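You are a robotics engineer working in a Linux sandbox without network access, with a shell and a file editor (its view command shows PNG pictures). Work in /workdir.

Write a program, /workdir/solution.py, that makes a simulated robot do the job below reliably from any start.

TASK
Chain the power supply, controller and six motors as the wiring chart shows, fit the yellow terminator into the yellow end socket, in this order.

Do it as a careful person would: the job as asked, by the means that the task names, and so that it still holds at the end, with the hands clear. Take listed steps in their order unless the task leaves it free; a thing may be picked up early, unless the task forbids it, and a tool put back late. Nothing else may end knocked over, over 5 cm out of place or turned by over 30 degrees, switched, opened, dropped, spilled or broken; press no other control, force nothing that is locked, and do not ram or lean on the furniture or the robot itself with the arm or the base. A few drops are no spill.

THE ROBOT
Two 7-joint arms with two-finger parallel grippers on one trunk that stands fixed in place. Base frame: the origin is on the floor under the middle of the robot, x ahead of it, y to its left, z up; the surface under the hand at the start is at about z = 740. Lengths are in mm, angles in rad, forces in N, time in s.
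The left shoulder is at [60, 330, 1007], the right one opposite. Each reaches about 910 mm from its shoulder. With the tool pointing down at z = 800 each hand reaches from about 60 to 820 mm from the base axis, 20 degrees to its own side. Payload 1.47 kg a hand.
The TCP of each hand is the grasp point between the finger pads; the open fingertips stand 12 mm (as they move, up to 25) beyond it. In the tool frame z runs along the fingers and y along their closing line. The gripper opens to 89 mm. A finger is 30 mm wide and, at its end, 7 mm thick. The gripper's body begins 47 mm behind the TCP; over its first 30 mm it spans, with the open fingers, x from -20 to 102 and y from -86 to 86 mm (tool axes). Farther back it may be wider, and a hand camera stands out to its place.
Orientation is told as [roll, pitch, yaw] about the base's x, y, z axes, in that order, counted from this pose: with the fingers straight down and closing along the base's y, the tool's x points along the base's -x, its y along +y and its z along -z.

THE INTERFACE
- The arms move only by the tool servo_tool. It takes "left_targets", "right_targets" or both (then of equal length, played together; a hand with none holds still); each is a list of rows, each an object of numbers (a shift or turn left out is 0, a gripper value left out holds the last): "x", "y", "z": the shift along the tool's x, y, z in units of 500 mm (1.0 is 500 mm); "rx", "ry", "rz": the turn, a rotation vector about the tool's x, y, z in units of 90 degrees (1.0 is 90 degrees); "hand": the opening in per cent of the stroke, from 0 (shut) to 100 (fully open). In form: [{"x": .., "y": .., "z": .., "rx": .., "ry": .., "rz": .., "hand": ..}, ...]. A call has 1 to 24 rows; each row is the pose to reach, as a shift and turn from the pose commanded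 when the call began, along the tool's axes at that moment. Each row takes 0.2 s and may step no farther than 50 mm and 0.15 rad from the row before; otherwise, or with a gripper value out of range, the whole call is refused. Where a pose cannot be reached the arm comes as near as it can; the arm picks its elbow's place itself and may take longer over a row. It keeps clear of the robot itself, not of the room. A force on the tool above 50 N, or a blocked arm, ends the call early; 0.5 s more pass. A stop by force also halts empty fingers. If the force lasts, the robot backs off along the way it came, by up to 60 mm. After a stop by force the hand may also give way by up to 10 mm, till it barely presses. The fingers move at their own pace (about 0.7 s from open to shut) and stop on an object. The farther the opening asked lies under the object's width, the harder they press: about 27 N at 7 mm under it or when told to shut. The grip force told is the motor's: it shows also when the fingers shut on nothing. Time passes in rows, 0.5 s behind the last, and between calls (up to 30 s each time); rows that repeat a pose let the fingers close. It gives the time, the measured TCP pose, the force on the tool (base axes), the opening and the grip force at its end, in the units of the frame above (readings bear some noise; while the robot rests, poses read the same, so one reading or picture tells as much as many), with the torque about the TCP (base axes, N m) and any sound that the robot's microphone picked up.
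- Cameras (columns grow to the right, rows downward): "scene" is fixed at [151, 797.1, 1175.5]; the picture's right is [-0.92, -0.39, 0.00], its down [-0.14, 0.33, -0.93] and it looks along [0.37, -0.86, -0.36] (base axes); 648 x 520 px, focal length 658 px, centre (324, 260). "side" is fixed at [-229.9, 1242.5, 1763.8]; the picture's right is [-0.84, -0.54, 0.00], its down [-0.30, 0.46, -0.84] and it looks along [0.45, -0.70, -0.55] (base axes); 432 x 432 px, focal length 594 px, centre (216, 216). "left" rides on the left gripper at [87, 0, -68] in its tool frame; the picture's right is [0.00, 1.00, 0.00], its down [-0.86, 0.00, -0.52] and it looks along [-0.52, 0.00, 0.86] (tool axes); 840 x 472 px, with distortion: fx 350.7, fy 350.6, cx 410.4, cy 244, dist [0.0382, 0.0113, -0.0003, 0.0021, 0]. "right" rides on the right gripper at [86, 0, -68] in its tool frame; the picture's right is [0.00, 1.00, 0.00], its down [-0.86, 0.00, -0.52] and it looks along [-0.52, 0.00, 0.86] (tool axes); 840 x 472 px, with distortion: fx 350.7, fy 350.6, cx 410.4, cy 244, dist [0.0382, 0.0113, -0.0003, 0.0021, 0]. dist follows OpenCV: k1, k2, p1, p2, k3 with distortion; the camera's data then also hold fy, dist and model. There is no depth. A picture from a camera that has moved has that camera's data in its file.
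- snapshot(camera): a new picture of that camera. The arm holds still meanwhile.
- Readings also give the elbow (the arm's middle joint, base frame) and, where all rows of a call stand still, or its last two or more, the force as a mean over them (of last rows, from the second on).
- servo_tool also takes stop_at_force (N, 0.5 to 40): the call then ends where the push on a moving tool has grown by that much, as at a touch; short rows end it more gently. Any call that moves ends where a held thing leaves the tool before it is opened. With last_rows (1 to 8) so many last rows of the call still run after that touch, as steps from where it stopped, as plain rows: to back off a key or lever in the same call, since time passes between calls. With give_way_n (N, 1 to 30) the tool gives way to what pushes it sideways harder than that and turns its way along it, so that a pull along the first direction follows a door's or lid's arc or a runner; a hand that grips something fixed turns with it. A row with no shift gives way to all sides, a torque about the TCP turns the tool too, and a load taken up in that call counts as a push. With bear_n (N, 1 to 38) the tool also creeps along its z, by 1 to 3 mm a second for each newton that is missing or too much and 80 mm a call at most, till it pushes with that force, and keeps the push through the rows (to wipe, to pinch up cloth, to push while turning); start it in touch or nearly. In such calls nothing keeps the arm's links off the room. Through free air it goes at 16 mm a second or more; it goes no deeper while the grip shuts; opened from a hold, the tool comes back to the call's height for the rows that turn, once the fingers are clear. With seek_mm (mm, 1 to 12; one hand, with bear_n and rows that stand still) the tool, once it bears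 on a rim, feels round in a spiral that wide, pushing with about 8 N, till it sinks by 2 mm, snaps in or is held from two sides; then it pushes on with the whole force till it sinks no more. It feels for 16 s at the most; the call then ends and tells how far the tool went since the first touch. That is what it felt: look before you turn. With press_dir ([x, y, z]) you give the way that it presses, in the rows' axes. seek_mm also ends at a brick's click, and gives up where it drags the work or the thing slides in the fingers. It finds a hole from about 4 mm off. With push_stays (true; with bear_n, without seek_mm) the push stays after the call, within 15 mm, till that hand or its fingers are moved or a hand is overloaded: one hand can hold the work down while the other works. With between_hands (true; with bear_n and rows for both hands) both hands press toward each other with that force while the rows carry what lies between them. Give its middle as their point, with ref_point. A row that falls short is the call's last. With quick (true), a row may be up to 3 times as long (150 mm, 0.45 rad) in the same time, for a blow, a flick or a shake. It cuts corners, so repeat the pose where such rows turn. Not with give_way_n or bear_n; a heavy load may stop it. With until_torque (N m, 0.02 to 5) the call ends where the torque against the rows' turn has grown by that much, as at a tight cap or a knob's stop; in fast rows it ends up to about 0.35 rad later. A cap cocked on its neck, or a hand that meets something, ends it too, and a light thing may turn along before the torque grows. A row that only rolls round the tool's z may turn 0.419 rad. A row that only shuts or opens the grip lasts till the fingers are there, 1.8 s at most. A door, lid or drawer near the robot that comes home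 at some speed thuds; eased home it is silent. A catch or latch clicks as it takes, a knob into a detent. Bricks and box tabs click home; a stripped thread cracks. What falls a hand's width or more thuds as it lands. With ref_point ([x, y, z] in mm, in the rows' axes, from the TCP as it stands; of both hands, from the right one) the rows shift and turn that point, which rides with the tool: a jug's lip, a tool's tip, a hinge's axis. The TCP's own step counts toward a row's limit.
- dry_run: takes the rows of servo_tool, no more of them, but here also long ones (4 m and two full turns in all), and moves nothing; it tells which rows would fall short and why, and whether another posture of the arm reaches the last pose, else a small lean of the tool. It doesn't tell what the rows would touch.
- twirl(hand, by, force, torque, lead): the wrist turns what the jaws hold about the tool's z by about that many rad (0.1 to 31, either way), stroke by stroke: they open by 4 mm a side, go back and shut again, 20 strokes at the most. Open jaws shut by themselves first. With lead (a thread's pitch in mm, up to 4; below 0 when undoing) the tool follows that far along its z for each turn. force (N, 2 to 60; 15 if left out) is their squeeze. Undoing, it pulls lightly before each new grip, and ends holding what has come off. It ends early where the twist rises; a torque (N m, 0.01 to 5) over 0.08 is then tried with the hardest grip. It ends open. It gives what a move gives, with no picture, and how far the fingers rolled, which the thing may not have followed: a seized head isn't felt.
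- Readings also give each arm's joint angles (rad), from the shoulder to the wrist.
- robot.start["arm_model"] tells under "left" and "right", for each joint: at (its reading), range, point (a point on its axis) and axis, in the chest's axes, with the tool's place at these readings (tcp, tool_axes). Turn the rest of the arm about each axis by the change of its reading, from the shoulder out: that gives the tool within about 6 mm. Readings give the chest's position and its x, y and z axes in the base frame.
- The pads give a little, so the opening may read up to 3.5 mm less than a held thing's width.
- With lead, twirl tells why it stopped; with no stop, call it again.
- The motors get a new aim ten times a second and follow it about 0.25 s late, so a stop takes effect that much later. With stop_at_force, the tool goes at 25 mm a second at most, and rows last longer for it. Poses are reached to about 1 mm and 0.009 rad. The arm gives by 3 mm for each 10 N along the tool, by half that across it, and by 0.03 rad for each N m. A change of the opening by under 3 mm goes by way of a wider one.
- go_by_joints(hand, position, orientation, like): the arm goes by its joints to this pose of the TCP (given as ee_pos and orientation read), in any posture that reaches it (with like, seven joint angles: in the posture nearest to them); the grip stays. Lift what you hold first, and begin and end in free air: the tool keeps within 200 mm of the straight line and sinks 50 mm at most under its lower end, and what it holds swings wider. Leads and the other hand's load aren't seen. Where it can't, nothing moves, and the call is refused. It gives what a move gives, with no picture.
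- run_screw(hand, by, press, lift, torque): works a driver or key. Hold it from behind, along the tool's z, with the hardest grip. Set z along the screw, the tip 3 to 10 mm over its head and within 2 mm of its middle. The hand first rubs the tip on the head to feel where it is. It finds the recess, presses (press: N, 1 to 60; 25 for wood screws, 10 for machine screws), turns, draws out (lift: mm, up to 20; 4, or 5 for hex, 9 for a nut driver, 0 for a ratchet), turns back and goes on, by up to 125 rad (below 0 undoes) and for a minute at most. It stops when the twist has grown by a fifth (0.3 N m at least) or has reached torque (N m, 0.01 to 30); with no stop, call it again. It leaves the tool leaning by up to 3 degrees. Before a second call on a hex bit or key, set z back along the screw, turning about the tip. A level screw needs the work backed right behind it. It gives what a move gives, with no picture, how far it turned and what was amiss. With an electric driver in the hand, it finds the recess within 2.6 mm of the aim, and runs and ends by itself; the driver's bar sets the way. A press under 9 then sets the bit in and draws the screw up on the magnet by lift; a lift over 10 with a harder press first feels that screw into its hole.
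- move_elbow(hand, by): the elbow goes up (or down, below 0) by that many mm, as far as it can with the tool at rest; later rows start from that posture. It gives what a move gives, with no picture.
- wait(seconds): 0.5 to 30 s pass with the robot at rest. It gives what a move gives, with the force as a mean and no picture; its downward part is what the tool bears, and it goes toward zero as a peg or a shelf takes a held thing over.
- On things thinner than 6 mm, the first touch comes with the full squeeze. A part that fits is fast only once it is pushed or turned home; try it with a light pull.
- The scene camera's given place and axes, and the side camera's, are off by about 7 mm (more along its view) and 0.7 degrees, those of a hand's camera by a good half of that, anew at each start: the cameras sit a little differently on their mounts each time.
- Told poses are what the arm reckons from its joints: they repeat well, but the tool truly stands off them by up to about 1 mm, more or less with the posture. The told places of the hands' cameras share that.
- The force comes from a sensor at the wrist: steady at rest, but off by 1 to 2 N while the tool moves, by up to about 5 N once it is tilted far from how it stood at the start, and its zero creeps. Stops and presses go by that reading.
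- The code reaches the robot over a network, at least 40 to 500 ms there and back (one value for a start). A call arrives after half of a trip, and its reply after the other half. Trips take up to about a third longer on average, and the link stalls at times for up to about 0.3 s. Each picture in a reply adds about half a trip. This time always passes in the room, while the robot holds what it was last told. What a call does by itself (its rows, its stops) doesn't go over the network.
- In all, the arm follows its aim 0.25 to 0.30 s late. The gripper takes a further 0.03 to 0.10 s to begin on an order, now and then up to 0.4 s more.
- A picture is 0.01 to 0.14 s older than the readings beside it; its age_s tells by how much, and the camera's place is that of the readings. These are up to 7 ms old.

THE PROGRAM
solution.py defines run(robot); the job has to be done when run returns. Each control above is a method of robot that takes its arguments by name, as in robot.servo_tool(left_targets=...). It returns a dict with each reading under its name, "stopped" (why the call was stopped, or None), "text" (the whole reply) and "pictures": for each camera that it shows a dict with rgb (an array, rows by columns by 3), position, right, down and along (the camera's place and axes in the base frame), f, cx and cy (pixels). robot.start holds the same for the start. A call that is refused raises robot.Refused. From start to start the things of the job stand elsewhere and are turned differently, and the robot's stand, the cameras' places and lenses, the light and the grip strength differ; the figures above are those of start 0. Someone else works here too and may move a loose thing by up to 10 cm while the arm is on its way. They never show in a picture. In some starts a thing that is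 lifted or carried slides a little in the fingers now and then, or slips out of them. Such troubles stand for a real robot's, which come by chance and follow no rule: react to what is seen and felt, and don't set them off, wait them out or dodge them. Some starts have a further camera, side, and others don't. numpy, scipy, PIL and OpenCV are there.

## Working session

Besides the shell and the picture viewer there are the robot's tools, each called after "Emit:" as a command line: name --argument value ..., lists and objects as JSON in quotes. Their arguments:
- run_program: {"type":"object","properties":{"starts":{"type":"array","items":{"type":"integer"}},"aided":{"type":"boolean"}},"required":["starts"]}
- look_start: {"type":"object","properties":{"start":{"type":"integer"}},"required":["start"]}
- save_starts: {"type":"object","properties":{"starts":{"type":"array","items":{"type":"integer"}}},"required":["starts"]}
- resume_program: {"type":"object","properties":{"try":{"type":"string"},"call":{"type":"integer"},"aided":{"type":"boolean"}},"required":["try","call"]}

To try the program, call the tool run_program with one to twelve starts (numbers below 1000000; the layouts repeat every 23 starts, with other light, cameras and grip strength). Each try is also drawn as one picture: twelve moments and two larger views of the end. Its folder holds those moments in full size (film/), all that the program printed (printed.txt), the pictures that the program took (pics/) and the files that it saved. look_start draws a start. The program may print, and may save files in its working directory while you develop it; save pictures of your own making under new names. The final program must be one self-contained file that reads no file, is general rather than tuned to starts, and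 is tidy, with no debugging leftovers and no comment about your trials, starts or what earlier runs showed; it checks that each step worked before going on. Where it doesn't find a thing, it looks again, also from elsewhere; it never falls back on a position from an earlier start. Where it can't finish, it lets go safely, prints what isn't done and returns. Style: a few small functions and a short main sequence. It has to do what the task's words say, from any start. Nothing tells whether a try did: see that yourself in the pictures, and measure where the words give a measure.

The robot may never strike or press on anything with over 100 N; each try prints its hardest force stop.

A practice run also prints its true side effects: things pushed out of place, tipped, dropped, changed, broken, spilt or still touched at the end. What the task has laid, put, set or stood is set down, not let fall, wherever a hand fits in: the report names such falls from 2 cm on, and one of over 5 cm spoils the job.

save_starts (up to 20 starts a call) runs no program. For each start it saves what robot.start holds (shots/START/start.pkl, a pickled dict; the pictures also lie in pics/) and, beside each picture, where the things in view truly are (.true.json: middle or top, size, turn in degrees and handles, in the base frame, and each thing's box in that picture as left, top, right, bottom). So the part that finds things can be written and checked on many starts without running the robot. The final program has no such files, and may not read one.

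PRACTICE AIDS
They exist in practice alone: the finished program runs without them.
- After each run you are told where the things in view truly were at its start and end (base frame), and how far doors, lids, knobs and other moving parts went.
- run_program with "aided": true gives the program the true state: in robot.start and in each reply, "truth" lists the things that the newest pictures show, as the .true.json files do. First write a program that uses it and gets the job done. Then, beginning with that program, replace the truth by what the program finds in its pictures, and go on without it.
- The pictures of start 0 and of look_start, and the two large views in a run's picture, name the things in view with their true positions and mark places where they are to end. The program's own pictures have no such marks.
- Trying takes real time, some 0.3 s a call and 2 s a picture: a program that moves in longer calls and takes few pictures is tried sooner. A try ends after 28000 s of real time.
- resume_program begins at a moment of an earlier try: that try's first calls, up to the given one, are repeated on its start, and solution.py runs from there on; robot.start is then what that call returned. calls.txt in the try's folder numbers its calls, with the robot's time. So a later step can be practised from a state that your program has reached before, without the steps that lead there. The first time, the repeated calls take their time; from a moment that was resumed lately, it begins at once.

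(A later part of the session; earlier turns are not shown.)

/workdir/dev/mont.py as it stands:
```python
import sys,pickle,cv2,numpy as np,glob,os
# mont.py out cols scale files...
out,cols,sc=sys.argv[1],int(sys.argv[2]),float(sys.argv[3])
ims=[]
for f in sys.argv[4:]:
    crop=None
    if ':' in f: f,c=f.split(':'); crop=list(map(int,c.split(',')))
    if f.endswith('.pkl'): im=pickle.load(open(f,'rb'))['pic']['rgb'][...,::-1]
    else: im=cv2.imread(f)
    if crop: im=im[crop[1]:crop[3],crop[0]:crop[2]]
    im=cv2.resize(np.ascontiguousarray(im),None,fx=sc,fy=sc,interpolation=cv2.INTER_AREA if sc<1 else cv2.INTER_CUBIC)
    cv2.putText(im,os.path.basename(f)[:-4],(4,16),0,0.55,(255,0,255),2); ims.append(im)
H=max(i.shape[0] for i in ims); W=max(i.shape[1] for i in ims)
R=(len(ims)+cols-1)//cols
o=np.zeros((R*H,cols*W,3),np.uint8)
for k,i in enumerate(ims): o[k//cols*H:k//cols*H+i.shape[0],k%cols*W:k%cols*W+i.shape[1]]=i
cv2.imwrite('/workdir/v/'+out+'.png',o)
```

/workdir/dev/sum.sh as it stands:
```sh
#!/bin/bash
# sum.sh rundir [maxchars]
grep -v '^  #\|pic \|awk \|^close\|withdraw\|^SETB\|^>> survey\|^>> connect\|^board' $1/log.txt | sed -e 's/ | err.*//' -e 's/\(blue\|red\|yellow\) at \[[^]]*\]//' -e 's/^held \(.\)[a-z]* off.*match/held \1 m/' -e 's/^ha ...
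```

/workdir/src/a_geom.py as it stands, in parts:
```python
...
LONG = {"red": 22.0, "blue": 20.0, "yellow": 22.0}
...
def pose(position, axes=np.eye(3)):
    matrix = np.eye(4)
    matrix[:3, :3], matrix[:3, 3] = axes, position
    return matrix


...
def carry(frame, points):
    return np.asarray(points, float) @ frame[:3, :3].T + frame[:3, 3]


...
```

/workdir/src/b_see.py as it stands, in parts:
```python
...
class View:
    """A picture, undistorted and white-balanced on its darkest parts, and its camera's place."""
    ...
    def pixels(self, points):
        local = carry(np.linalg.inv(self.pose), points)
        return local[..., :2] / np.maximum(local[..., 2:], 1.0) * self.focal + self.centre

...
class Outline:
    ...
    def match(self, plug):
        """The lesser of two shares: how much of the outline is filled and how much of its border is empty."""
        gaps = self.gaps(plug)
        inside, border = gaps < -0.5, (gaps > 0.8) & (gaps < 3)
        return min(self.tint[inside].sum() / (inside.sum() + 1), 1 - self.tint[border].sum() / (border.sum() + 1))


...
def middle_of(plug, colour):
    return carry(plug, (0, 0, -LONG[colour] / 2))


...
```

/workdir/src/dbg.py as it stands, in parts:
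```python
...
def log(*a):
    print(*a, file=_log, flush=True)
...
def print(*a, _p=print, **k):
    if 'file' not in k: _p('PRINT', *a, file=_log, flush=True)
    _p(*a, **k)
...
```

Emit:
run_program --starts '[24,25,26,29,30,31,33,34]'

```text
start 24: the program ran to its end; ended at 1179 s after 547 calls; force stops 0; side effects: none; picture: runs/025_start24/film.png
truly, at the start (base frame, mm): red lead middle [479.0, 348.0, 743.0]; red plug middle [384.0, 409.0, 746.0], turned -123.0 degrees; red plug middle [573.0, 286.0, 746.0], turned -123.0 degrees; blue lead middle [488.0, 236.0, 744.0]; blue plug middle [378.0, 255.0, 746.0], turned -100.0 degrees; blue plug middle [598.0, 218.0, 746.0], turned -98.0 degrees; blue lead middle [421.0, 237.0, 743.0]; blue plug middle [311.0, 223.0, 746.0], turned -85.0 degrees; blue plug middle [531.0, 246.0, 746.0], turned -90.0 degrees; blue lead middle [352.0, 147.0, 743.0]; blue plug middle [249.0, 102.0, 746.0], turned -67.0 degrees; blue plug middle [455.0, 190.0, 746.0], turned -67.0 degrees; blue lead middle [340.0, -334.0, 743.0]; blue plug middle [228.0, -341.0, 746.0], turned -87.0 degrees; blue plug middle [451.0, -328.0, 746.0], turned -87.0 degrees; blue lead middle [419.0, -399.0, 744.0]
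truly, at the end (base frame, mm): red lead middle [398.0, 101.0, 834.0]; red plug middle [346.0, 82.0, 793.0], turned -180.0 degrees; red plug middle [437.0, 81.0, 793.0], turned 180.0 degrees; blue lead middle [352.0, -155.0, 855.0]; blue plug middle [347.0, -132.0, 794.0], turned 180.0 degrees; blue plug middle [347.0, -187.0, 794.0], turned -180.0 degrees; blue lead middle [401.0, -99.0, 843.0]; blue plug middle [347.0, -98.0, 794.0], turned -179.0 degrees; blue plug middle [437.0, -131.0, 794.0], turned -180.0 degrees; blue lead middle [394.0, -185.0, 831.0]; blue plug middle [437.0, -188.0, 794.0], turned 0.0 degrees; blue plug middle [347.0, -222.0, 794.0], turned 1.0 degrees; blue lead middle [347.0, 22.0, 855.0]; blue plug middle [348.0, 48.0, 794.0], turned -179.0 degrees; blue plug middle [347.0, -8.0, 794.0], turned -179.0 degrees; blue lead middle [392.0, -37.0, 842.0]

start 25: the program ran to its end; ended at 2228 s after 1110 calls; force stops 0; side effects: none; picture: runs/025_start25/film.png
truly, at the start (base frame, mm): red lead middle [571.0, 428.0, 743.0]; red plug middle [458.0, 429.0, 746.0], turned -91.0 degrees; red plug middle [683.0, 427.0, 746.0], turned -91.0 degrees; blue lead middle [495.0, 383.0, 743.0]; blue plug middle [384.0, 386.0, 746.0], turned -92.0 degrees; blue plug middle [607.0, 379.0, 746.0], turned -92.0 degrees; blue lead middle [393.0, 340.0, 743.0]; blue plug middle [281.0, 349.0, 746.0], turned -95.0 degrees; blue plug middle [504.0, 330.0, 746.0], turned -95.0 degrees; blue lead middle [395.0, 252.0, 743.0]; blue plug middle [284.0, 246.0, 746.0], turned -87.0 degrees; blue plug middle [506.0, 257.0, 746.0], turned -87.0 degrees; blue lead middle [400.0, -212.0, 743.0]; blue plug middle [288.0, -221.0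, 746.0], turned -85.0 degrees; blue plug middle [511.0, -203.0, 746.0], turned -85.0 degrees; blue lead middle [473.0, -299.0, 743.0]
truly, at the end (base frame, mm): red lead middle [447.0, 202.0, 831.0]; red plug middle [396.0, 182.0, 793.0], turned 180.0 degrees; red plug middle [487.0, 181.0, 793.0], turned -179.0 degrees; blue lead middle [452.0, 2.0, 841.0]; blue plug middle [397.0, 2.0, 794.0], turned -179.0 degrees; blue plug middle [487.0, -32.0, 794.0], turned -179.0 degrees; blue lead middle [376.0, -68.0, 831.0]; blue plug middle [397.0, -32.0, 794.0], turned 0.0 degrees; blue plug middle [397.0, -88.0, 794.0], turned -180.0 degrees; blue lead middle [318.0, 292.0, 760.0]; blue plug middle [312.0, 226.0, 746.0], turned 174.0 degrees; blue plug middle [310.0, 238.0, 763.0], turned 174.0 degrees; blue lead middle [396.0, 121.0, 854.0]; blue plug middle [397.0, 92.0, 794.0], turned 0.0 degrees; blue plug middle [397.0, 148.0, 794.0], turned 0.0 degrees; blue lead middle [441.0, 56.0, 831.0]
Setback in connect: the plug slipped out of the left hand
Setback in connect: the plug slipped out of the right hand
Setback in connect: no way was seen to take the hanging plug
Setback in connect: no way was seen to take the hanging plug
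Setback in connect: no way was seen to take the hanging plug
Setback in connect: no way was seen to take the hanging plug
Setback in connect: no way was seen to take the hanging plug
Setback in connect: the right fingers shut to 0.0 mm, which is not a plug
Setback in connect: the blue plug is no longer where it lay
Setback in connect: the blue plug is no longer where it lay
Setback in connect: the blue plug is no longer where it lay
Setback in connect: the blue plug is no longer where it lay
Setback in connect: the blue plug is no longer where it lay
Setback in connect: the blue plug is no longer where it lay
Setback in connect: the blue plug is no longer where it lay
Setback in connect: the blue plug is no longer where it lay
Setback in connect: the blue plug is no longer where it lay
Setback in connect: the blue plug is no longer where it lay
Not done; still empty: 5 OUT, 6 IN, 6 OUT

start 26: the program ran to its end; ended at 1050 s after 530 calls; force stops 0; side effects: none; picture: runs/025_start26/film.png
truly, at the start (base frame, mm): red lead middle [482.0, 391.0, 743.0]; red plug middle [384.0, 336.0, 746.0], turned -61.0 degrees; red plug middle [580.0, 445.0, 746.0], turned -61.0 degrees; blue lead middle [611.0, 406.0, 743.0]; blue plug middle [504.0, 378.0, 746.0], turned -75.0 degrees; blue plug middle [719.0, 434.0, 746.0], turned -75.0 degrees; blue lead middle [592.0, 332.0, 743.0]; blue plug middle [481.0, 331.0, 746.0], turned -90.0 degrees; blue plug middle [704.0, 334.0, 746.0], turned -89.0 degrees; blue lead middle [460.0, 305.0, 744.0]; blue plug middle [353.0, 273.0, 746.0], turned -74.0 degrees; blue plug middle [565.0, 344.0, 746.0], turned -64.0 degrees; blue lead middle [505.0, -177.0, 743.0]; blue plug middle [394.0, -182.0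, 746.0], turned -88.0 degrees; blue plug middle [617.0, -174.0, 746.0], turned -88.0 degrees; blue lead middle [554.0, -243.0, 743.0]
truly, at the end (base frame, mm): red lead middle [498.0, 202.0, 833.0]; red plug middle [446.0, 182.0, 793.0], turned -180.0 degrees; red plug middle [537.0, 181.0, 793.0], turned 179.0 degrees; blue lead middle [501.0, 0.0, 842.0]; blue plug middle [447.0, 2.0, 794.0], turned -180.0 degrees; blue plug middle [537.0, -32.0, 794.0], turned -178.0 degrees; blue lead middle [493.0, -84.0, 829.0]; blue plug middle [447.0, -122.0, 794.0], turned 180.0 degrees; blue plug middle [537.0, -88.0, 793.0], turned -180.0 degrees; blue lead middle [452.0, -59.0, 855.0]; blue plug middle [447.0, -32.0, 794.0], turned -179.0 degrees; blue plug middle [447.0, -89.0, 794.0], turned -179.0 degrees; blue lead middle [490.0, 60.0, 841.0]; blue plug middle [537.0, 92.0, 794.0], turned -1.0 degrees; blue plug middle [447.0, 58.0, 794.0], turned 0.0 degrees; blue lead middle [550.0, 13.0, 834.0]

start 29: the program ran to its end; ended at 1106 s after 541 calls; force stops 0; side effects: none; picture: runs/025_start29/film.png
truly, at the start (base frame, mm): red lead middle [500.0, 427.0, 743.0]; red plug middle [389.0, 409.0, 746.0], turned -81.0 degrees; red plug middle [611.0, 444.0, 746.0], turned -81.0 degrees; blue lead middle [625.0, 412.0, 743.0]; blue plug middle [516.0, 389.0, 746.0], turned -79.0 degrees; blue plug middle [734.0, 433.0, 746.0], turned -79.0 degrees; blue lead middle [614.0, 315.0, 743.0]; blue plug middle [517.0, 260.0, 746.0], turned -60.0 degrees; blue plug middle [716.0, 359.0, 746.0], turned -71.0 degrees; blue lead middle [532.0, 284.0, 743.0]; blue plug middle [432.0, 335.0, 746.0], turned -116.0 degrees; blue plug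 middle [630.0, 232.0, 746.0], turned -117.0 degrees; blue lead middle [680.0, -179.0, 743.0]; blue plug middle [573.0, -210.0, 746.0], turned -74.0 degrees; blue plug middle [787.0, -150.0, 746.0], turned -74.0 degrees; blue lead middle [572.0, -257.0, 744.0]
truly, at the end (base frame, mm): red lead middle [547.0, 200.0, 836.0]; red plug middle [496.0, 182.0, 793.0], turned 180.0 degrees; red plug middle [587.0, 181.0, 793.0], turned -179.0 degrees; blue lead middle [543.0, -83.0, 828.0]; blue plug middle [497.0, -122.0, 794.0], turned -179.0 degrees; blue plug middle [587.0, -87.0, 794.0], turned -180.0 degrees; blue lead middle [502.0, -56.0, 855.0]; blue plug middle [497.0, -32.0, 794.0], turned -180.0 degrees; blue plug middle [497.0, -87.0, 794.0], turned -179.0 degrees; blue lead middle [547.0, 3.0, 843.0]; blue plug middle [497.0, 2.0, 794.0], turned -179.0 degrees; blue plug middle [587.0, -31.0, 794.0], turned -179.0 degrees; blue lead middle [599.0, 14.0, 835.0]; blue plug middle [587.0, 58.0, 794.0], turned 0.0 degrees; blue plug middle [586.0, 2.0, 794.0], turned 1.0 degrees; blue lead middle [490.0, 122.0, 854.0]
Setback in connect: the plug slipped out of the left hand

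start 30: the program ran to its end; ended at 1472 s after 629 calls; force stops 0; side effects: none; picture: runs/025_start30/film.png
truly, at the start (base frame, mm): red lead middle [536.0, 356.0, 744.0]; red plug middle [431.0, 398.0, 746.0], turned -113.0 degrees; red plug middle [639.0, 312.0, 746.0], turned -114.0 degrees; blue lead middle [564.0, 331.0, 743.0]; blue plug middle [458.0, 297.0, 746.0], turned -73.0 degrees; blue plug middle [670.0, 365.0, 746.0], turned -72.0 degrees; blue lead middle [489.0, 280.0, 743.0]; blue plug middle [380.0, 301.0, 746.0], turned -102.0 degrees; blue plug middle [599.0, 260.0, 746.0], turned -101.0 degrees; blue lead middle [542.0, 204.0, 743.0]; blue plug middle [431.0, 192.0, 746.0], turned -84.0 degrees; blue plug middle [653.0, 215.0, 746.0], turned -84.0 degrees; blue lead middle [458.0, -253.0, 743.0]; blue plug middle [348.0, -239.0, 746.0], turned -97.0 degrees; blue plug middle [569.0, -267.0, 746.0], turned -97.0 degrees; blue lead middle [535.0, -318.0, 743.0]
truly, at the end (base frame, mm): red lead middle [498.0, 151.0, 835.0]; red plug middle [446.0, 132.0, 793.0], turned -179.0 degrees; red plug middle [537.0, 131.0, 793.0], turned -178.0 degrees; blue lead middle [501.0, -51.0, 843.0]; blue plug middle [447.0, -48.0, 794.0], turned -178.0 degrees; blue plug middle [537.0, -82.0, 793.0], turned -179.0 degrees; blue lead middle [449.0, -116.0, 855.0]; blue plug middle [448.0, -82.0, 794.0], turned -180.0 degrees; blue plug middle [447.0, -137.0, 794.0], turned -178.0 degrees; blue lead middle [493.0, -135.0, 831.0]; blue plug middle [537.0, -138.0, 794.0], turned 1.0 degrees; blue plug middle [447.0, -172.0, 794.0], turned 1.0 degrees; blue lead middle [442.0, 72.0, 855.0]; blue plug middle [447.0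, 43.0, 794.0], turned 0.0 degrees; blue plug middle [447.0, 98.0, 794.0], turned 1.0 degrees; blue lead middle [491.0, 11.0, 842.0]
Setback in connect: no way was seen to take the hanging plug
Setback in connect: no way was seen to take the hanging plug
Setback in connect: the right fingers shut to 0.0 mm, which is not a plug

start 31: the program ran to its end; ended at 1075 s after 531 calls; force stops 0; side effects: none; picture: runs/025_start31/film.png
truly, at the start (base frame, mm): red lead middle [442.0, 375.0, 743.0]; red plug middle [333.0, 400.0, 746.0], turned -103.0 degrees; red plug middle [552.0, 351.0, 746.0], turned -103.0 degrees; blue lead middle [447.0, 272.0, 743.0]; blue plug middle [337.0, 254.0, 746.0], turned -81.0 degrees; blue plug middle [557.0, 290.0, 746.0], turned -81.0 degrees; blue lead middle [541.0, 302.0, 743.0]; blue plug middle [430.0, 290.0, 746.0], turned -84.0 degrees; blue plug middle [652.0, 314.0, 746.0], turned -84.0 degrees; blue lead middle [568.0, 244.0, 743.0]; blue plug middle [457.0, 234.0, 746.0], turned -85.0 degrees; blue plug middle [679.0, 254.0, 746.0], turned -85.0 degrees; blue lead middle [447.0, -215.0, 743.0]; blue plug middle [336.0, -209.0, 746.0], turned -93.0 degrees; blue plug middle [559.0, -218.0, 746.0], turned -89.0 degrees; blue lead middle [537.0, -289.0, 743.0]
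truly, at the end (base frame, mm): red lead middle [499.0, 151.0, 834.0]; red plug middle [446.0, 132.0, 793.0], turned -180.0 degrees; red plug middle [537.0, 131.0, 793.0], turned -179.0 degrees; blue lead middle [502.0, -50.0, 842.0]; blue plug middle [447.0, -48.0, 794.0], turned -179.0 degrees; blue plug middle [537.0, -82.0, 794.0], turned -180.0 degrees; blue lead middle [450.0, -108.0, 855.0]; blue plug middle [446.0, -82.0, 794.0], turned 180.0 degrees; blue plug middle [447.0, -138.0, 794.0], turned -179.0 degrees; blue lead middle [492.0, -134.0, 829.0]; blue plug middle [447.0, -172.0, 794.0], turned -179.0 degrees; blue plug middle [537.0, -138.0, 794.0], turned -180.0 degrees; blue lead middle [442.0, 69.0, 855.0]; blue plug middle [447.0, 42.0, 794.0], turned 0.0 degrees; blue plug middle [447.0, 98.0, 794.0], turned 1.0 degrees; blue lead middle [549.0, -33.0, 836.0]

start 33: the program ran to its end; ended at 1101 s after 558 calls; force stops 0; side effects: none; picture: runs/025_start33/film.png
truly, at the start (base frame, mm): red lead middle [462.0, 407.0, 743.0]; red plug middle [352.0, 428.0, 746.0], turned -101.0 degrees; red plug middle [573.0, 386.0, 746.0], turned -101.0 degrees; blue lead middle [580.0, 451.0, 743.0]; blue plug middle [474.0, 485.0, 746.0], turned -108.0 degrees; blue plug middle [686.0, 416.0, 746.0], turned -108.0 degrees; blue lead middle [542.0, 347.0, 743.0]; blue plug middle [441.0, 303.0, 746.0], turned -60.0 degrees; blue plug middle [650.0, 363.0, 746.0], turned -92.0 degrees; blue lead middle [482.0, 356.0, 744.0]; blue plug middle [375.0, 386.0, 746.0], turned -99.0 degrees; blue plug middle [582.0, 308.0, 746.0], turned -120.0 degrees; blue lead middle [436.0, -171.0, 743.0]; blue plug middle [328.0,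 -196.0, 746.0], turned -77.0 degrees; blue plug middle [545.0, -145.0, 746.0], turned -77.0 degrees; blue lead middle [514.0, -183.0, 743.0]
truly, at the end (base frame, mm): red lead middle [497.0, 251.0, 835.0]; red plug middle [446.0, 232.0, 793.0], turned -180.0 degrees; red plug middle [537.0, 231.0, 793.0], turned -179.0 degrees; blue lead middle [452.0, -7.0, 855.0]; blue plug middle [447.0, 18.0, 794.0], turned 180.0 degrees; blue plug middle [447.0, -38.0, 793.0], turned -179.0 degrees; blue lead middle [493.0, -35.0, 830.0]; blue plug middle [537.0, -38.0, 794.0], turned 1.0 degrees; blue plug middle [447.0, -72.0, 793.0], turned 0.0 degrees; blue lead middle [502.0, 51.0, 843.0]; blue plug middle [447.0, 52.0, 794.0], turned 180.0 degrees; blue plug middle [537.0, 18.0, 794.0], turned -180.0 degrees; blue lead middle [441.0, 172.0, 854.0]; blue plug middle [447.0, 142.0, 794.0], turned 0.0 degrees; blue plug middle [447.0, 198.0, 794.0], turned 0.0 degrees; blue lead middle [492.0, 112.0, 842.0]

start 34: the program ran to its end; ended at 1059 s after 530 calls; force stops 0; side effects: none; picture: runs/025_start34/film.png
truly, at the start (base frame, mm): red lead middle [478.0, 288.0, 743.0]; red plug middle [375.0, 333.0, 746.0], turned -114.0 degrees; red plug middle [579.0, 240.0, 746.0], turned -118.0 degrees; blue lead middle [444.0, 195.0, 745.0]; blue plug middle [341.0, 237.0, 746.0], turned -106.0 degrees; blue plug middle [537.0, 135.0, 746.0], turned -127.0 degrees; blue lead middle [574.0, 221.0, 743.0]; blue plug middle [464.0, 208.0, 746.0], turned -85.0 degrees; blue plug middle [684.0, 241.0, 746.0], turned -77.0 degrees; blue lead middle [497.0, 188.0, 743.0]; blue plug middle [388.0, 166.0, 746.0], turned -75.0 degrees; blue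 plug middle [606.0, 187.0, 746.0], turned -99.0 degrees; blue lead middle [486.0, -304.0, 745.0]; blue plug middle [376.0, -321.0, 746.0], turned -82.0 degrees; blue plug middle [596.0, -287.0, 746.0], turned -82.0 degrees; blue lead middle [454.0, -299.0, 743.0]
truly, at the end (base frame, mm): red lead middle [497.0, 100.0, 835.0]; red plug middle [446.0, 82.0, 793.0], turned -180.0 degrees; red plug middle [537.0, 81.0, 793.0], turned -179.0 degrees; blue lead middle [502.0, -99.0, 842.0]; blue plug middle [447.0, -97.0, 794.0], turned 180.0 degrees; blue plug middle [537.0, -132.0, 794.0], turned -179.0 degrees; blue lead middle [453.0, -156.0, 854.0]; blue plug middle [447.0, -132.0, 794.0], turned -179.0 degrees; blue plug middle [447.0, -188.0, 794.0], turned -179.0 degrees; blue lead middle [493.0, -186.0, 831.0]; blue plug middle [537.0, -189.0, 794.0], turned -1.0 degrees; blue plug middle [446.0, -222.0, 794.0], turned 2.0 degrees; blue lead middle [550.0, -86.0, 834.0]; blue plug middle [537.0, -42.0, 794.0], turned 1.0 degrees; blue plug middle [537.0, -98.0, 794.0], turned 1.0 degrees; blue lead middle [441.0, 22.0, 855.0]
```

```bash
cd /workdir; python3 dev/mont.py ends 4 1.3 $(for s in 24 25 26 29 30 31 33 34; do ls runs/025_start$s/scene1[2-5].jpg | tail -1; done | sed 's/$/:150,130,430,380/') ; dev/sum.sh runs/025_start25 9000
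```

```text
>> pick_up #22; hang_lead left #30; take right #34;hang [ 0 -5 -0] m 64;SKEW [-4 0 2] h-90;PLAN e0 m56;held r m 97; put_down left #45; hang_lead right #51; take left #53;hang [-2 -5 -0] m 95;SKEW [-1 9 -1] h-90;PLAN e0 m27;held l m 97; bring 24V OUT #65; plug_in right red 24V OUT #69;held r m 97;SEEK right [-0 0 -1 ] snap; plug_in left red CTRL IN #80;held l m 94;SEEK left [-2 0 -1] snap; pick_up #92; hang_lead right #100; take left #103;hang [1 7 6] m 92;SKEW [-7 2 0] h90;PLAN e0 m51;held l m 96; put_down right #116;!! slip left hand; hang_lead right #124; take left #126;hang [ 1 -1 13] m 82;SKEW [-8 14 2] h90;PLAN e0 m17;held l m 94; put_down right #139; hang_lead left #145; take right #147;hang [8 2 3] m 95;SKEW [15 2 15] h-180;PLAN e1 m13;held r m 97; bring 1 IN #159;!! slip right hand; hang_lead left #165; take right #167;hang [ 5 12 -4] m 91;SKEW [16 3 21] h-180;PLAN e1 m12;held r m 97; bring 1 IN #178; plug_in right blue 1 IN #182;held r m 97;SEEK right [ 0 -0 0] snap; plug_in left blue CTRL OUT #195;held l m 92;SEEK left [-1 0 -1] snap; pick_up #207; hang_lead right #215; take left #219;hang [0 7 2] m 94;SKEW [-5 1 -1] h90;PLAN e0 m48;held l m 96; put_down right #232; hang_lead left #238; take right #240;hang [ 3 1 -3] m 96;SKEW [0 1 6] h-180;PLAN e0 m39;held r m 97; bring 2 IN #252; plug_in right blue 2 IN #256;held r m 97;SEEK right [ 0 -3 -0] snap; plug_in left blue 1 OUT #265;held l m 95;SEEK left [-3 0 -0] snap; pick_up #275; hang_lead right #283; take left #286;hang [ 1 7 -0] m 85;SKEW [-6 1 -1] h90;PLAN e0 m47;held l m 93; put_down right #301; hang_lead left #307; take right #309;hang [ 3 5 -5] m 95;SKEW [2 1 7] h-180;PLAN e0 m39;held r m 97; bring 2 OUT #322; plug_in right blue 2 OUT #326;held r m 93;SEEK right [ 0 -0 -0] snap; plug_in left blue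 3 IN #335;held l m 93;SEEK left [-2 0 0] snap; pick_up #347; hang_lead left #357; take right #362;hang [ -2 -1 -14] m 94;SKEW [3 1 3] h-90;PLAN e0 m48;held r m 97; put_down left #373; hang_lead right #379; take left #381;hang [ 0 -4 3 ] m 65;SKEW [-7 -1 0] h-90;PLAN e1 m9;held l m 96; bring 3 OUT #393; plug_in right blue 3 OUT #397;held r m 93;SEEK right [ 0 0 -1 ] snap; plug_in left blue 4 IN #406;held l m 87;SEEK left [-2 0 0] snap; pick_up #416; hang_lead left #426; take right #429;hang [21 24 28] m 0;SKEW [154 70 145] h-90;!! no way was seen to take the hanging plug; hang_lead left #441; take right #443;hang [21 25 27] m 0;SKEW [152 69 146] h-90;!! no way was seen to take the hanging plug; let_go #453; hang_lead left #455; pick_up #464; hang_lead left #492; take right #495;hang [21 26 26] m 0;SKEW [154 70 145] h-90;!! no way was seen to take the hanging plug; hang_lead left #506; take right #508;hang [23 17 29] m 0;SKEW [153 70 146] h-90;!! no way was seen to take the hanging plug; let_go #518; hang_lead left #520; pick_up #529; hang_lead left #557; take right #562;hang [19 -7 13] m 96;SKEW [-56 1 21] h-90;hang [-0 -2 1] m 91;SKEW [-87 -8 14] h-30;hang [-1 -1 -1] m 95;SKEW [-83 -2 -21] h60;hang [0 1 0] m 93;SKEW [-87 -9 14] h-30;hang [ 1 -2 0] m 95;SKEW [-82 -2 -21] h60;!! no way was seen to take the hanging plug; hang_lead left #615; take right #617;hang [19 -6 11] m 95;SKEW [-57 1 21] h-90;hang [-0 -0 0] m 92;SKEW [-88 -8 13] h-30;hang [-1 -0 -0] m 94;SKEW [-84 -1 -21] h60;hang [ 0 0 -1] m 92;SKEW [-88 -9 14] h-30;hang [15 6 -1 ] m 95;SKEW [53 1 20] h61;PLAN e4 m12;!! the right fingers shut to 0 mm, which is not a plug; let_go #669; hang_lead left #676; pick_up #686; hang_lead right #713; take left #716;hang [25 -6 14] m 72;SKEW [58 9 -9] h-90;hang [-1 3 0] m 68;SKEW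 [-10 -11 7] h30;PLAN e0 m45;held l m 90; put_down right #745; hang_lead left #751; take right #753;hang [10 0 6] m 93;SKEW [75 0 -4] h-180;hang [ 5 3 -9] m 91;SKEW [88 -2 -5] h-200;hang [-1 -1 -2] m 93;SKEW [-1 1 5] h-110;PLAN e1 m2;held r m 97; bring 5 IN #783; plug_in right blue 5 IN #788;held r m 95;SEEK right [ 1 -1 -0] snap; plug_in left blue 4 OUT #797;held l m 93;SEEK left [-2 1 0] snap; pick_up #806;!! the blue plug is no longer where it lay; pick_up #832;!! the blue plug is no longer where it lay; pick_up #862;!! the blue plug is no longer where it lay; pick_up #893;!! the blue plug is no longer where it lay; pick_up #924;!! the blue plug is no longer where it lay; pick_up #955;!! the blue plug is no longer where it lay; pick_up #987;!! the blue plug is no longer where it lay; pick_up #1017;!! the blue plug is no longer where it lay; pick_up #1048;!! the blue plug is no longer where it lay; pick_up #1080;!! the blue plug is no longer where it lay;PRINT Not done; still empty: 5 OUT, 6 IN, 6 OUT; let_go #1104;
```

View /workdir/runs/025_start24/film.png

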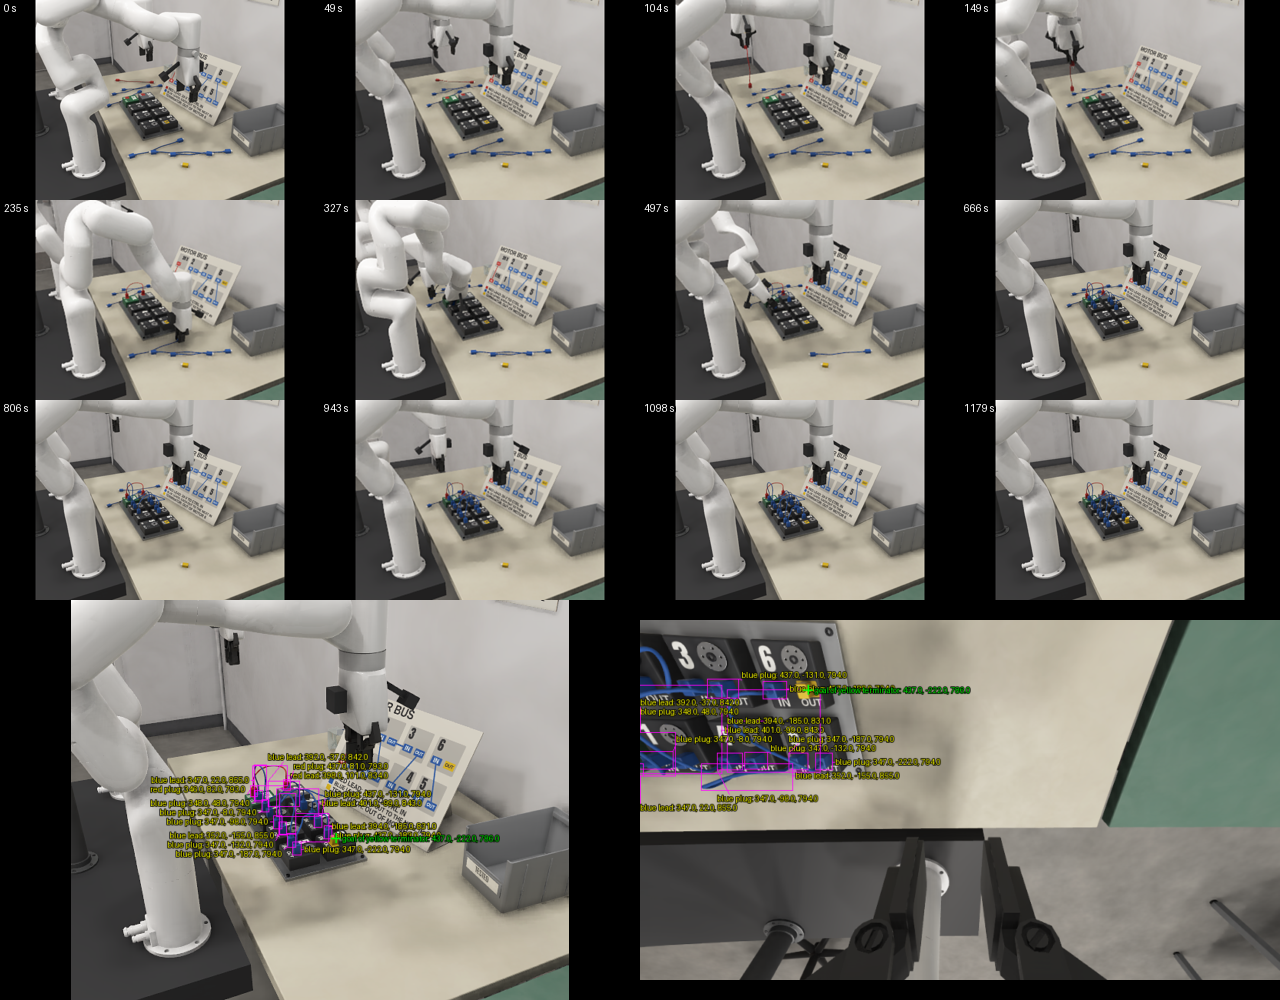

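```bash
cd /workdir; cat dev/mont.py; awk '/>> pick_up blue #416/,/>> hang_lead left #441/' runs/025_start25/log.txt | cut -c1-150 | grep -v "^  #4[3-9]"; awk '/>> pick_up blue #806/,/SETBACK/' runs/025_start25/log.txt | grep "pic\|awk" | tr '\n' ' '
```

```text
import sys,pickle,cv2,numpy as np,glob,os
# mont.py out cols scale files...
out,cols,sc=sys.argv[1],int(sys.argv[2]),float(sys.argv[3])
ims=[]
for f in sys.argv[4:]:
    crop=None
    if ':' in f: f,c=f.split(':'); crop=list(map(int,c.split(',')))
    if f.endswith('.pkl'): im=pickle.load(open(f,'rb'))['pic']['rgb'][...,::-1]
    else: im=cv2.imread(f)
    if crop: im=im[crop[1]:crop[3],crop[0]:crop[2]]
    im=cv2.resize(np.ascontiguousarray(im),None,fx=sc,fy=sc,interpolation=cv2.INTER_AREA if sc<1 else cv2.INTER_CUBIC)
    cv2.putText(im,os.path.basename(f)[:-4],(4,16),0,0.55,(255,0,255),2); ims.append(im)
H=max(i.shape[0] for i in ims); W=max(i.shape[1] for i in ims)
R=(len(ims)+cols-1)//cols
o=np.zeros((R*H,cols*W,3),np.uint8)
for k,i in enumerate(ims): o[k//cols*H:k//cols*H+i.shape[0],k%cols*W:k%cols*W+i.shape[1]]=i
cv2.imwrite('/workdir/v/'+out+'.png',o)
>> pick_up blue #416
  #417 t850 servo l (400,400,1080) w88.7 F2 q -0.1 -0.5 -0.1 2.1 -0.1 1.4 -0.1 r (396,-293,1075) w88.7 F1 q 0.0 -0.7 0.1 2.4 0.0 1.2 0.1  
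   pic 076r
  #419 t852 servo l (396,351,1074) w88.7 F2 q -0.0 -0.7 -0.0 2.4 -0.0 1.2 -0.1 r (400,-400,1080) w88.7 F1 q -0.1 -0.5 -0.1 2.1 -0.0 1.4 -0.2  
   pic 077l
   awk 2.7 [-206.1   63.3  -39.1]
   awk 0.8 [-208.   167.7  -39. ]
   awk 0.5 [ 16.2 148.  -39. ]
   awk 2.3 [ 19.   74.1 -39. ]
  #421 t854 servo l (504,329,971) w88.7 F2 q 0.0 -0.1 -0.0 2.1 -0.0 1.1 -0.1  
  #422 t856 servo l (483,330,836) w50.0 F2 q 0.0 0.1 -0.0 2.4 0.0 0.7 -0.1  
   pic 078l
close moved [-22.3   2.3   0. ] blue at [500.8 329.4 746. ] yaw 85 tilt 89 match 88
  #424 t858 servo l (501,329,789) w28.1 F2 q 0.0 0.2 -0.0 2.3 0.0 0.6 -0.1  
  #425 t860 servo l (501,330,770) w28.1 F2 q 0.0 0.3 -0.0 2.4 0.0 0.5 -0.1  
  #426 t861 servo l (501,330,770) w16.0 F2 q 0.0 0.3 -0.0 2.4 0.0 0.5 -0.1  
>> hang_lead left #426
  #427 t866 servo l (460,330,1045) w16.0 F2 q 0.0 -0.3 -0.0 2.1 -0.0 1.3 -0.1  
  #428 t870 servo l (307,330,1045) w16.0 F2 q 0.3 -0.8 -0.2 2.5 -0.1 1.5 -1.4  
  #429 t874 servo l (306,84,1090) w16.0 F2 q 0.5 -0.5 0.2 2.1 0.1 1.5 -0.9  
>> take_hanging right blue #429
   pic 079l
   pic 080r
   pic 081r
hang off [21.1 24.5 28.8] blue at [327.6  49.5 908.8] yaw -26 tilt 106 match 0
SKEW [154  70 145] h-90
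SETBACK no way was seen to take the hanging plug
PRINT Setback in connect: no way was seen to take the hanging plug
>> withdraw #439
>> connect 5 IN #441
>> hang_lead left #441
>> pick_up blue #806    pic 170r    pic 171l    pic 172r    awk 12.1 [ -88.2 -223.3  -39. ]    awk 11.9 [ -88.1 -285.5  -38.9]    awk 12.4 [ -87.6 -121.4  -39. ]    awk 12.2 [ -87.4 -185.   -39. ]    awk 12.2 [-87.1 -81.5 -39. ]    awk 12.5 [-85.5 -16.3 -38.9]    awk 12.6 [  12.9 -222.6  -39.1]    awk 14.0 [  12.4 -119.6  -39. ]    awk 12.8 [ 12.6 -84.2 -39. ]    awk 14.1 [  13.1 -184.5  -39.1]    pic 173r    pic 174l    pic 175r    pic 176l    pic 177r    awk 11.6 [-114.6 -285.6  -38.9]    awk 11.8 [-115.4 -222.5  -39. ]    awk 12.8 [-113.8 -120.4  -39. ]    awk 11.9 [-114.8  -81.9  -39. ]    awk 12.3 [-113.3  -19.   -39. ]    awk 13.7 [ -15.9 -221.5  -38.9]    awk 13.3 [ -14.  -119.5  -39. ]    awk 12.5 [-12.6 -82.8 -39. ]    pic 178r 
```

```bash
cd /workdir; d=runs/025_start25; python3 dev/mont.py m 3 0.55 $d/077l.pkl $d/078l.pkl $d/079l.pkl $d/080r.pkl $d/081r.pkl $d/171l.pkl
```

```text
(no output)
```

View /workdir/v/m.png

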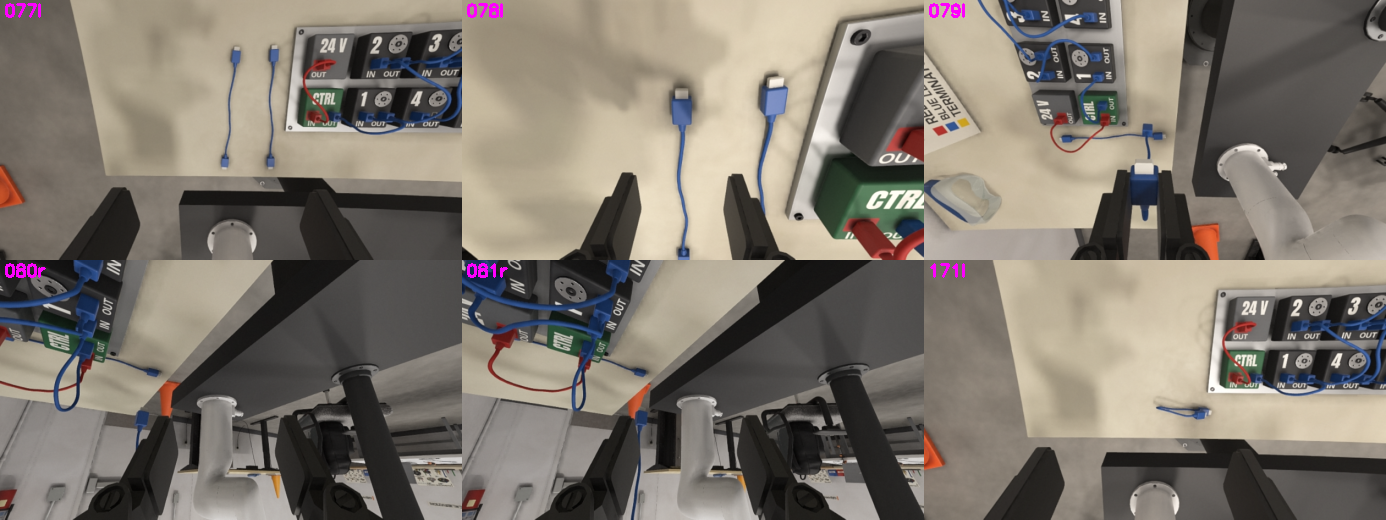

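```bash
cd /workdir; awk '/>> take_hanging right blue #562/,/>> let_go #669/' runs/025_start25/log.txt | grep -v "^  #" | cut -c1-100 | tr '\n' ';' | sed 's/  */ /g'; echo; cat > dev/ovh.py <<'E'
import sys,pickle,glob
exec(''.join(open('/workdir/src/%s.py'%n).read() for n in ('a_geom','b_see')))
np.set_printoptions(precision=1,suppress=True,linewidth=170)
def load(d,n):
    f=glob.glob('%s/%03d?.pkl'%(d,n))[0]; p=pickle.load(open(f,'rb')); return View(p['pic'],p['mount'])
def crop(v,plug,colour,half=45,size=200):
    m=middle_of(plug,colour); c=v.pixels(m); s=half*v.focal[0]/np.linalg.norm(m-v.pose[:3,3]); k=size/2/s
    im=cv2.warpAffine(np.clip(v.rgb[...,::-1]*1.4,0,255).astype(np.uint8),np.array([[k,0,size/2-k*c[0]],[0,k,size/2-k*c[1]]]),(size,size),flags=cv2.INTER_CUBIC)
    P=np.array([(x,y,z) for x in (-6,6) for y in (-8,8) for z in (0,-LONG[colour])]); q=((v.pixels(carry(plug,P))-c)*k+size/2)
    for i in range(8):
        for j in (1,2,4):
            if not i&j: cv2.line(im,tuple(q[i].round().astype(int)),tuple(q[i|j].round().astype(int)),(0,255,0) if not (i|j)&1 else (0,255,255),1)
    return im
if __name__=='__main__':
    d=sys.argv[1]; cols=[]
    for n in map(int,sys.argv[2:]):
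        exp,plug=pickle.load(open(glob.glob('%s/hang%03d?.pkl'%(d,n))[0],'rb'))
        cols.append(np.vstack([crop(load(d,n-i),plug,'blue') for i in range(3)]))
    cv2.imwrite('/workdir/v/h.png',np.hstack(cols))
E
ls runs/025_start25/hang1[0-4]* | tr '\n' ' '
```

```text
>> take_hanging right blue #562; pic 111l; pic 112r; pic 113r;hang off [19.2 -7.9 13.8] blue at [325.7 17.1 893.8] yaw -56 tilt 21 match 96;SKEW [-56 1 21] h-90; pic 114l; pic 115r; pic 116r;hang off [-0. -2.2 1.4] blue at [306.5 22.8 881.4] yaw -87 tilt 16 match 91;SKEW [-87 -8 14] h-30; pic 117l; pic 118r; pic 119r;hang off [-1.1 -1.6 -1.1] blue at [305.4 23.4 878.9] yaw -83 tilt 21 match 95;SKEW [-83 -2 -21] h60; pic 120l; pic 121r; pic 122r;hang off [0.8 1.7 0.5] blue at [307.3 26.7 880.5] yaw -87 tilt 17 match 93;SKEW [-87 -9 14] h-30; pic 123l; pic 124r; pic 125r;hang off [ 1. -2.9 0.4] blue at [307.5 22.1 880.4] yaw -82 tilt 21 match 95;SKEW [-82 -2 -21] h60;SETBACK no way was seen to take the hanging plug;PRINT Setback in connect: no way was seen to take the hanging plug;>> withdraw #613;>> connect 5 IN #615;>> hang_lead left #615;>> take_hanging right blue #617; pic 126l; pic 127r; pic 128r;hang off [19.6 -6.6 11.4] blue at [326.2 18.4 891.4] yaw -57 tilt 21 match 95;SKEW [-57 1 21] h-90; pic 129l; pic 130r; pic 131r;hang off [-0.6 -0.8 0.7] blue at [305.9 24.2 880.7] yaw -88 tilt 15 match 92;SKEW [-88 -8 13] h-30; pic 132l; pic 133r; pic 134r;hang off [-1.8 -0.7 -0.8] blue at [304.7 24.3 879.2] yaw -84 tilt 21 match 94;SKEW [-84 -1 -21] h60; pic 135l; pic 136r; pic 137r;hang off [ 0.7 0.4 -1.9] blue at [307.2 25.4 878.1] yaw -88 tilt 17 match 92;SKEW [-88 -9 14] h-30; pic 138l; pic 139r; pic 140r;hang off [15. 6.7 -1. ] blue at [321.5 31.7 879. ] yaw 53 tilt 20 match 95;SKEW [53 1 20] h61;PLAN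 e4.2 m12;SETBACK the right fingers shut to 0.0 mm, which is not a plug;PRINT Setback in connect: the right fingers shut to 0.0 mm, which is not a plug;>> let_go #669;
runs/025_start25/hang100r.pkl runs/025_start25/hang113r.pkl runs/025_start25/hang116r.pkl runs/025_start25/hang119r.pkl runs/025_start25/hang122r.pkl runs/025_start25/hang125r.pkl runs/025_start25/hang128r.pkl runs/025_start25/hang131r.pkl runs/025_start25/hang134r.pkl runs/025_start25/hang137r.pkl runs/025_start25/hang140r.pkl 
```

```bash
cd /workdir; python3 dev/ovh.py runs/025_start25 113 116 119 122 140; awk '/>> take_hanging right blue #562/,/SETBACK/' runs/025_start25/log.txt | grep " l (" | cut -c1-110; awk '/pic 140r/,/SETBACK/' runs/025_start25/log.txt | cut -c1-130;  awk '/>> take_hanging right blue #617/,/pic 140r/' runs/025_start25/log.txt | grep " l (" | cut -c1-110
```

```text
  #573 t1196 servo l (238,42,1077) w12.1 F2 q 0.6 -0.5 0.3 2.2 0.1 1.5 0.3  
  #582 t1213 servo l (263,-1,1076) w12.1 F2 q 0.4 -0.4 0.5 2.0 0.2 1.4 1.1  
  #583 t1216 servo l (287,-44,1076) w12.1 F2 q 0.3 -0.2 0.6 1.9 0.1 1.4 2.0  
  #592 t1233 servo l (263,-0,1076) w12.1 F2 q 0.4 -0.4 0.5 2.0 0.2 1.4 1.1  
  #593 t1237 servo l (239,43,1077) w12.1 F2 q 0.6 -0.5 0.3 2.2 0.1 1.5 0.3  
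  #602 t1254 servo l (265,0,1076) w12.1 F2 q 0.5 -0.3 0.5 2.0 0.2 1.4 1.1  
  #603 t1257 servo l (290,-44,1078) w12.1 F2 q 0.3 -0.2 0.6 1.9 0.1 1.4 2.0  
  #612 t1274 servo l (266,-1,1076) w12.1 F2 q 0.4 -0.3 0.5 2.0 0.2 1.4 1.1  
  #613 t1278 servo l (241,42,1077) w12.1 F2 q 0.6 -0.5 0.3 2.2 0.1 1.4 0.3  
   pic 140r
hang off [15.   6.7 -1. ] blue at [321.5  31.7 879. ] yaw 53 tilt 20 match 95
SKEW [53  1 20] h61
PLAN e4.2 m12
  #665 t1384 servo r (357,4,902) w38.1 F1 q 0.8 0.1 -0.2 2.1 0.6 1.1 0.9  
  #666 t1388 servo r (330,24,902) w38.1 F1 q -0.7 0.6 1.5 2.2 -0.0 0.9 1.5  
  #667 t1388 move_ r (331,24,902) w38.1 F1 q -0.7 0.6 1.5 2.2 -0.0 0.9 1.5  
  #668 t1390 servo r (331,24,902) w0.0 F1 q -0.7 0.6 1.5 2.2 -0.0 0.9 1.5  
  #669 t1391 servo r (331,24,902) w29.9 F1 q -0.7 0.6 1.5 2.2 -0.0 0.9 1.5  
SETBACK the right fingers shut to 0.0 mm, which is not a plug
  #627 t1310 servo l (240,41,1080) w12.1 F2 q 0.6 -0.5 0.3 2.2 0.1 1.5 0.3  
  #637 t1328 servo l (265,-0,1079) w12.1 F2 q 0.4 -0.4 0.5 2.0 0.2 1.4 1.1  
  #638 t1332 servo l (289,-41,1079) w12.1 F2 q 0.3 -0.2 0.6 1.9 0.1 1.4 2.0  
  #647 t1349 servo l (265,1,1080) w12.1 F2 q 0.4 -0.4 0.5 2.0 0.2 1.4 1.1  
  #648 t1352 servo l (242,40,1081) w12.1 F2 q 0.6 -0.5 0.3 2.1 0.1 1.5 0.3  
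  #657 t1369 servo l (266,0,1082) w12.1 F2 q 0.4 -0.4 0.5 2.0 0.2 1.4 1.1  
  #658 t1373 servo l (292,-40,1082) w12.1 F2 q 0.3 -0.2 0.6 1.9 0.1 1.4 2.0  
```

View /workdir/v/h.png

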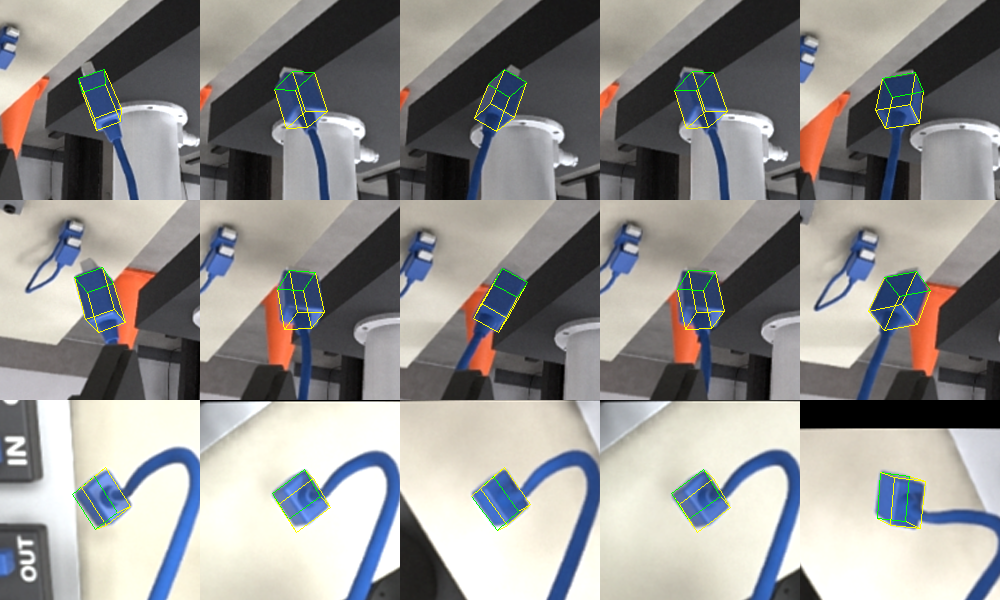

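```bash
cd /workdir; dev/sum.sh runs/025_start30 9000 | grep -o ".\{330\}!! no way.*not a plug.\{500\}"; echo; dev/sum.sh runs/025_start29 9000 | grep -o ".\{130\}!! slip.\{400\}"; python3 - <<'E'
import re,glob,numpy as np
n=0
for f in sorted(glob.glob('/workdir/runs/0[12][0-9]*/log.txt')):
    L=open(f).read().split('\n')
    for i,l in enumerate(L):
        m=re.match(r'close moved \[([^\]]*)\] (\w+)',l)
        if m:
            n+=1; v=np.array(m[1].split(),float)
            if np.linalg.norm(v)>10: print(f[14:26],L[i-1].strip(),l[:100])
print(n)
E
```

```text
2 OUT #271;held r m 92;SEEK right [ 0 -0 -0] snap; plug_in left blue 3 IN #280;held l m 96;SEEK left [-1 -1 -0] snap; pick_up #291; hang_lead left #301; take right #304;hang [-1 -3 -1] m 93;SKEW [1 0 3] h-90;PLAN e0 m57;held r m 97; put_down left #315; hang_lead right #321; take left #323;hang [-1 -1 2] m 45;SKEW [-3 4 -1] h-90;!! no way was seen to take the hanging plug; hang_lead right #336; take left #338;hang [-1 -1 2] m 43;SKEW [-3 5 -1] h-90;!! no way was seen to take the hanging plug; let_go #350; hang_lead right #352; pick_up #360; hang_lead left #373; take right #376;hang [-0 -2 2] m 90;SKEW [2 1 2] h-90;PLAN e0 m54;held r m 97; put_down left #387; hang_lead right #393; take left #395;hang [-1 -5 1] m 73;SKEW [ 3 4 -2] h-90;PLAN e0 m15;held l m 72; bring 3 OUT #407; plug_in right blue 3 OUT #411;held r m 90;SEEK right [-0 -1 -1] snap; plug_in left blue 4 IN #420;held l m 95;SEEK left [-3 -0 -0] snap; pick_up #429;!! the right fingers shut to 0 mm, which is not a plug; pick_up #445; hang_lead right #456; take left #459;hang [-0 -2 11] m 65;SKEW [-4 9 2] h90;PLAN e0 m55;held l m 97; put_down right #474; hang_lead left #480; take right #482;hang [ 5 -1 -2] m 73;SKEW [12 3 6] h-180;PLAN e0 m26;held r m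 97; bring 5 IN #494; plug_in right blue 5 IN #498;held r m 89;SEEK right [ 0 -1 0] snap; plug_in left blue 4 OUT #507;held l m 96;SEEK left [-1 -0 -1] snap; pick_up #516; hang_lead left #532; take right #535;hang [ 0 -8 1] m 96;SKEW [ 0 1 -2] h90;PLAN e0 m60;held

eft #442; hang_lead right #448; take left #450;hang [-1 -4 -1 ] m 54;SKEW [ 2 5 -1] h-90;PLAN e0 m20;held l m 89; bring 6 IN #461;!! slip left hand; hang_lead right #467; take left #469;hang [ 2 -9 -4] m 64;SKEW [3 4 1] h-90;PLAN e0 m15;held l m 86; bring 6 IN #481; plug_in right blue 6 IN #485;held r m 89;SEEK right [ 0 -0 0] snap; plug_in left blue 5 OUT #494;held l m 97;SEEK left [ 0 0 -1] snap; terminate 6 OUT #503; take_terminator #503; pick_up yellow #503; plug_in right yellow 6 OUT #529;held r m 84;SEEK right [-0 -0 -1] snap
016_start17/ pic 159r close moved [  3.6 -10.3  -0.1] yellow at [ 638.6 -339.3  746. ] yaw -1 tilt 90 match 97
017_start17/ pic 023l close moved [-12.7 -19.5  -0. ] blue at [502.6  79.2 745.9] yaw -45 tilt 89 match 86
017_start5/l pic 018l close moved [ -1.6 -18.5   0.3] blue at [444.6  86.1 746.1] yaw -5 tilt 89 match 88
023_start0/l pic 018l close moved [  1.9 -25.8  -0.2] blue at [315.   22.5 746. ] yaw 3 tilt 89 match 86 | err [ 1.  -3.5 
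023_start15/ pic 025l close moved [-11.4  24.6  -0.3] blue at [104.7 -35.9 746. ] yaw 12 tilt 90 match 90 | err [-2.3  3.1
024_start12/ pic 032l close moved [ -1.1 -12.2   0.3] blue at [178.6 -54.3 745.8] yaw 62 tilt 91 match 78
024_start15/ pic 014l close moved [-17.2  20.2  -0.1] blue at [220.5  34.5 745.8] yaw 39 tilt 90 match 76
025_start25/ pic 078l close moved [-22.3   2.3   0. ] blue at [500.8 329.4 746. ] yaw 85 tilt 89 match 88
025_start25/ pic 094l close moved [-21.2  -0.5   0. ] blue at [503.7 255.6 746. ] yaw -88 tilt 89 match 87
400
```

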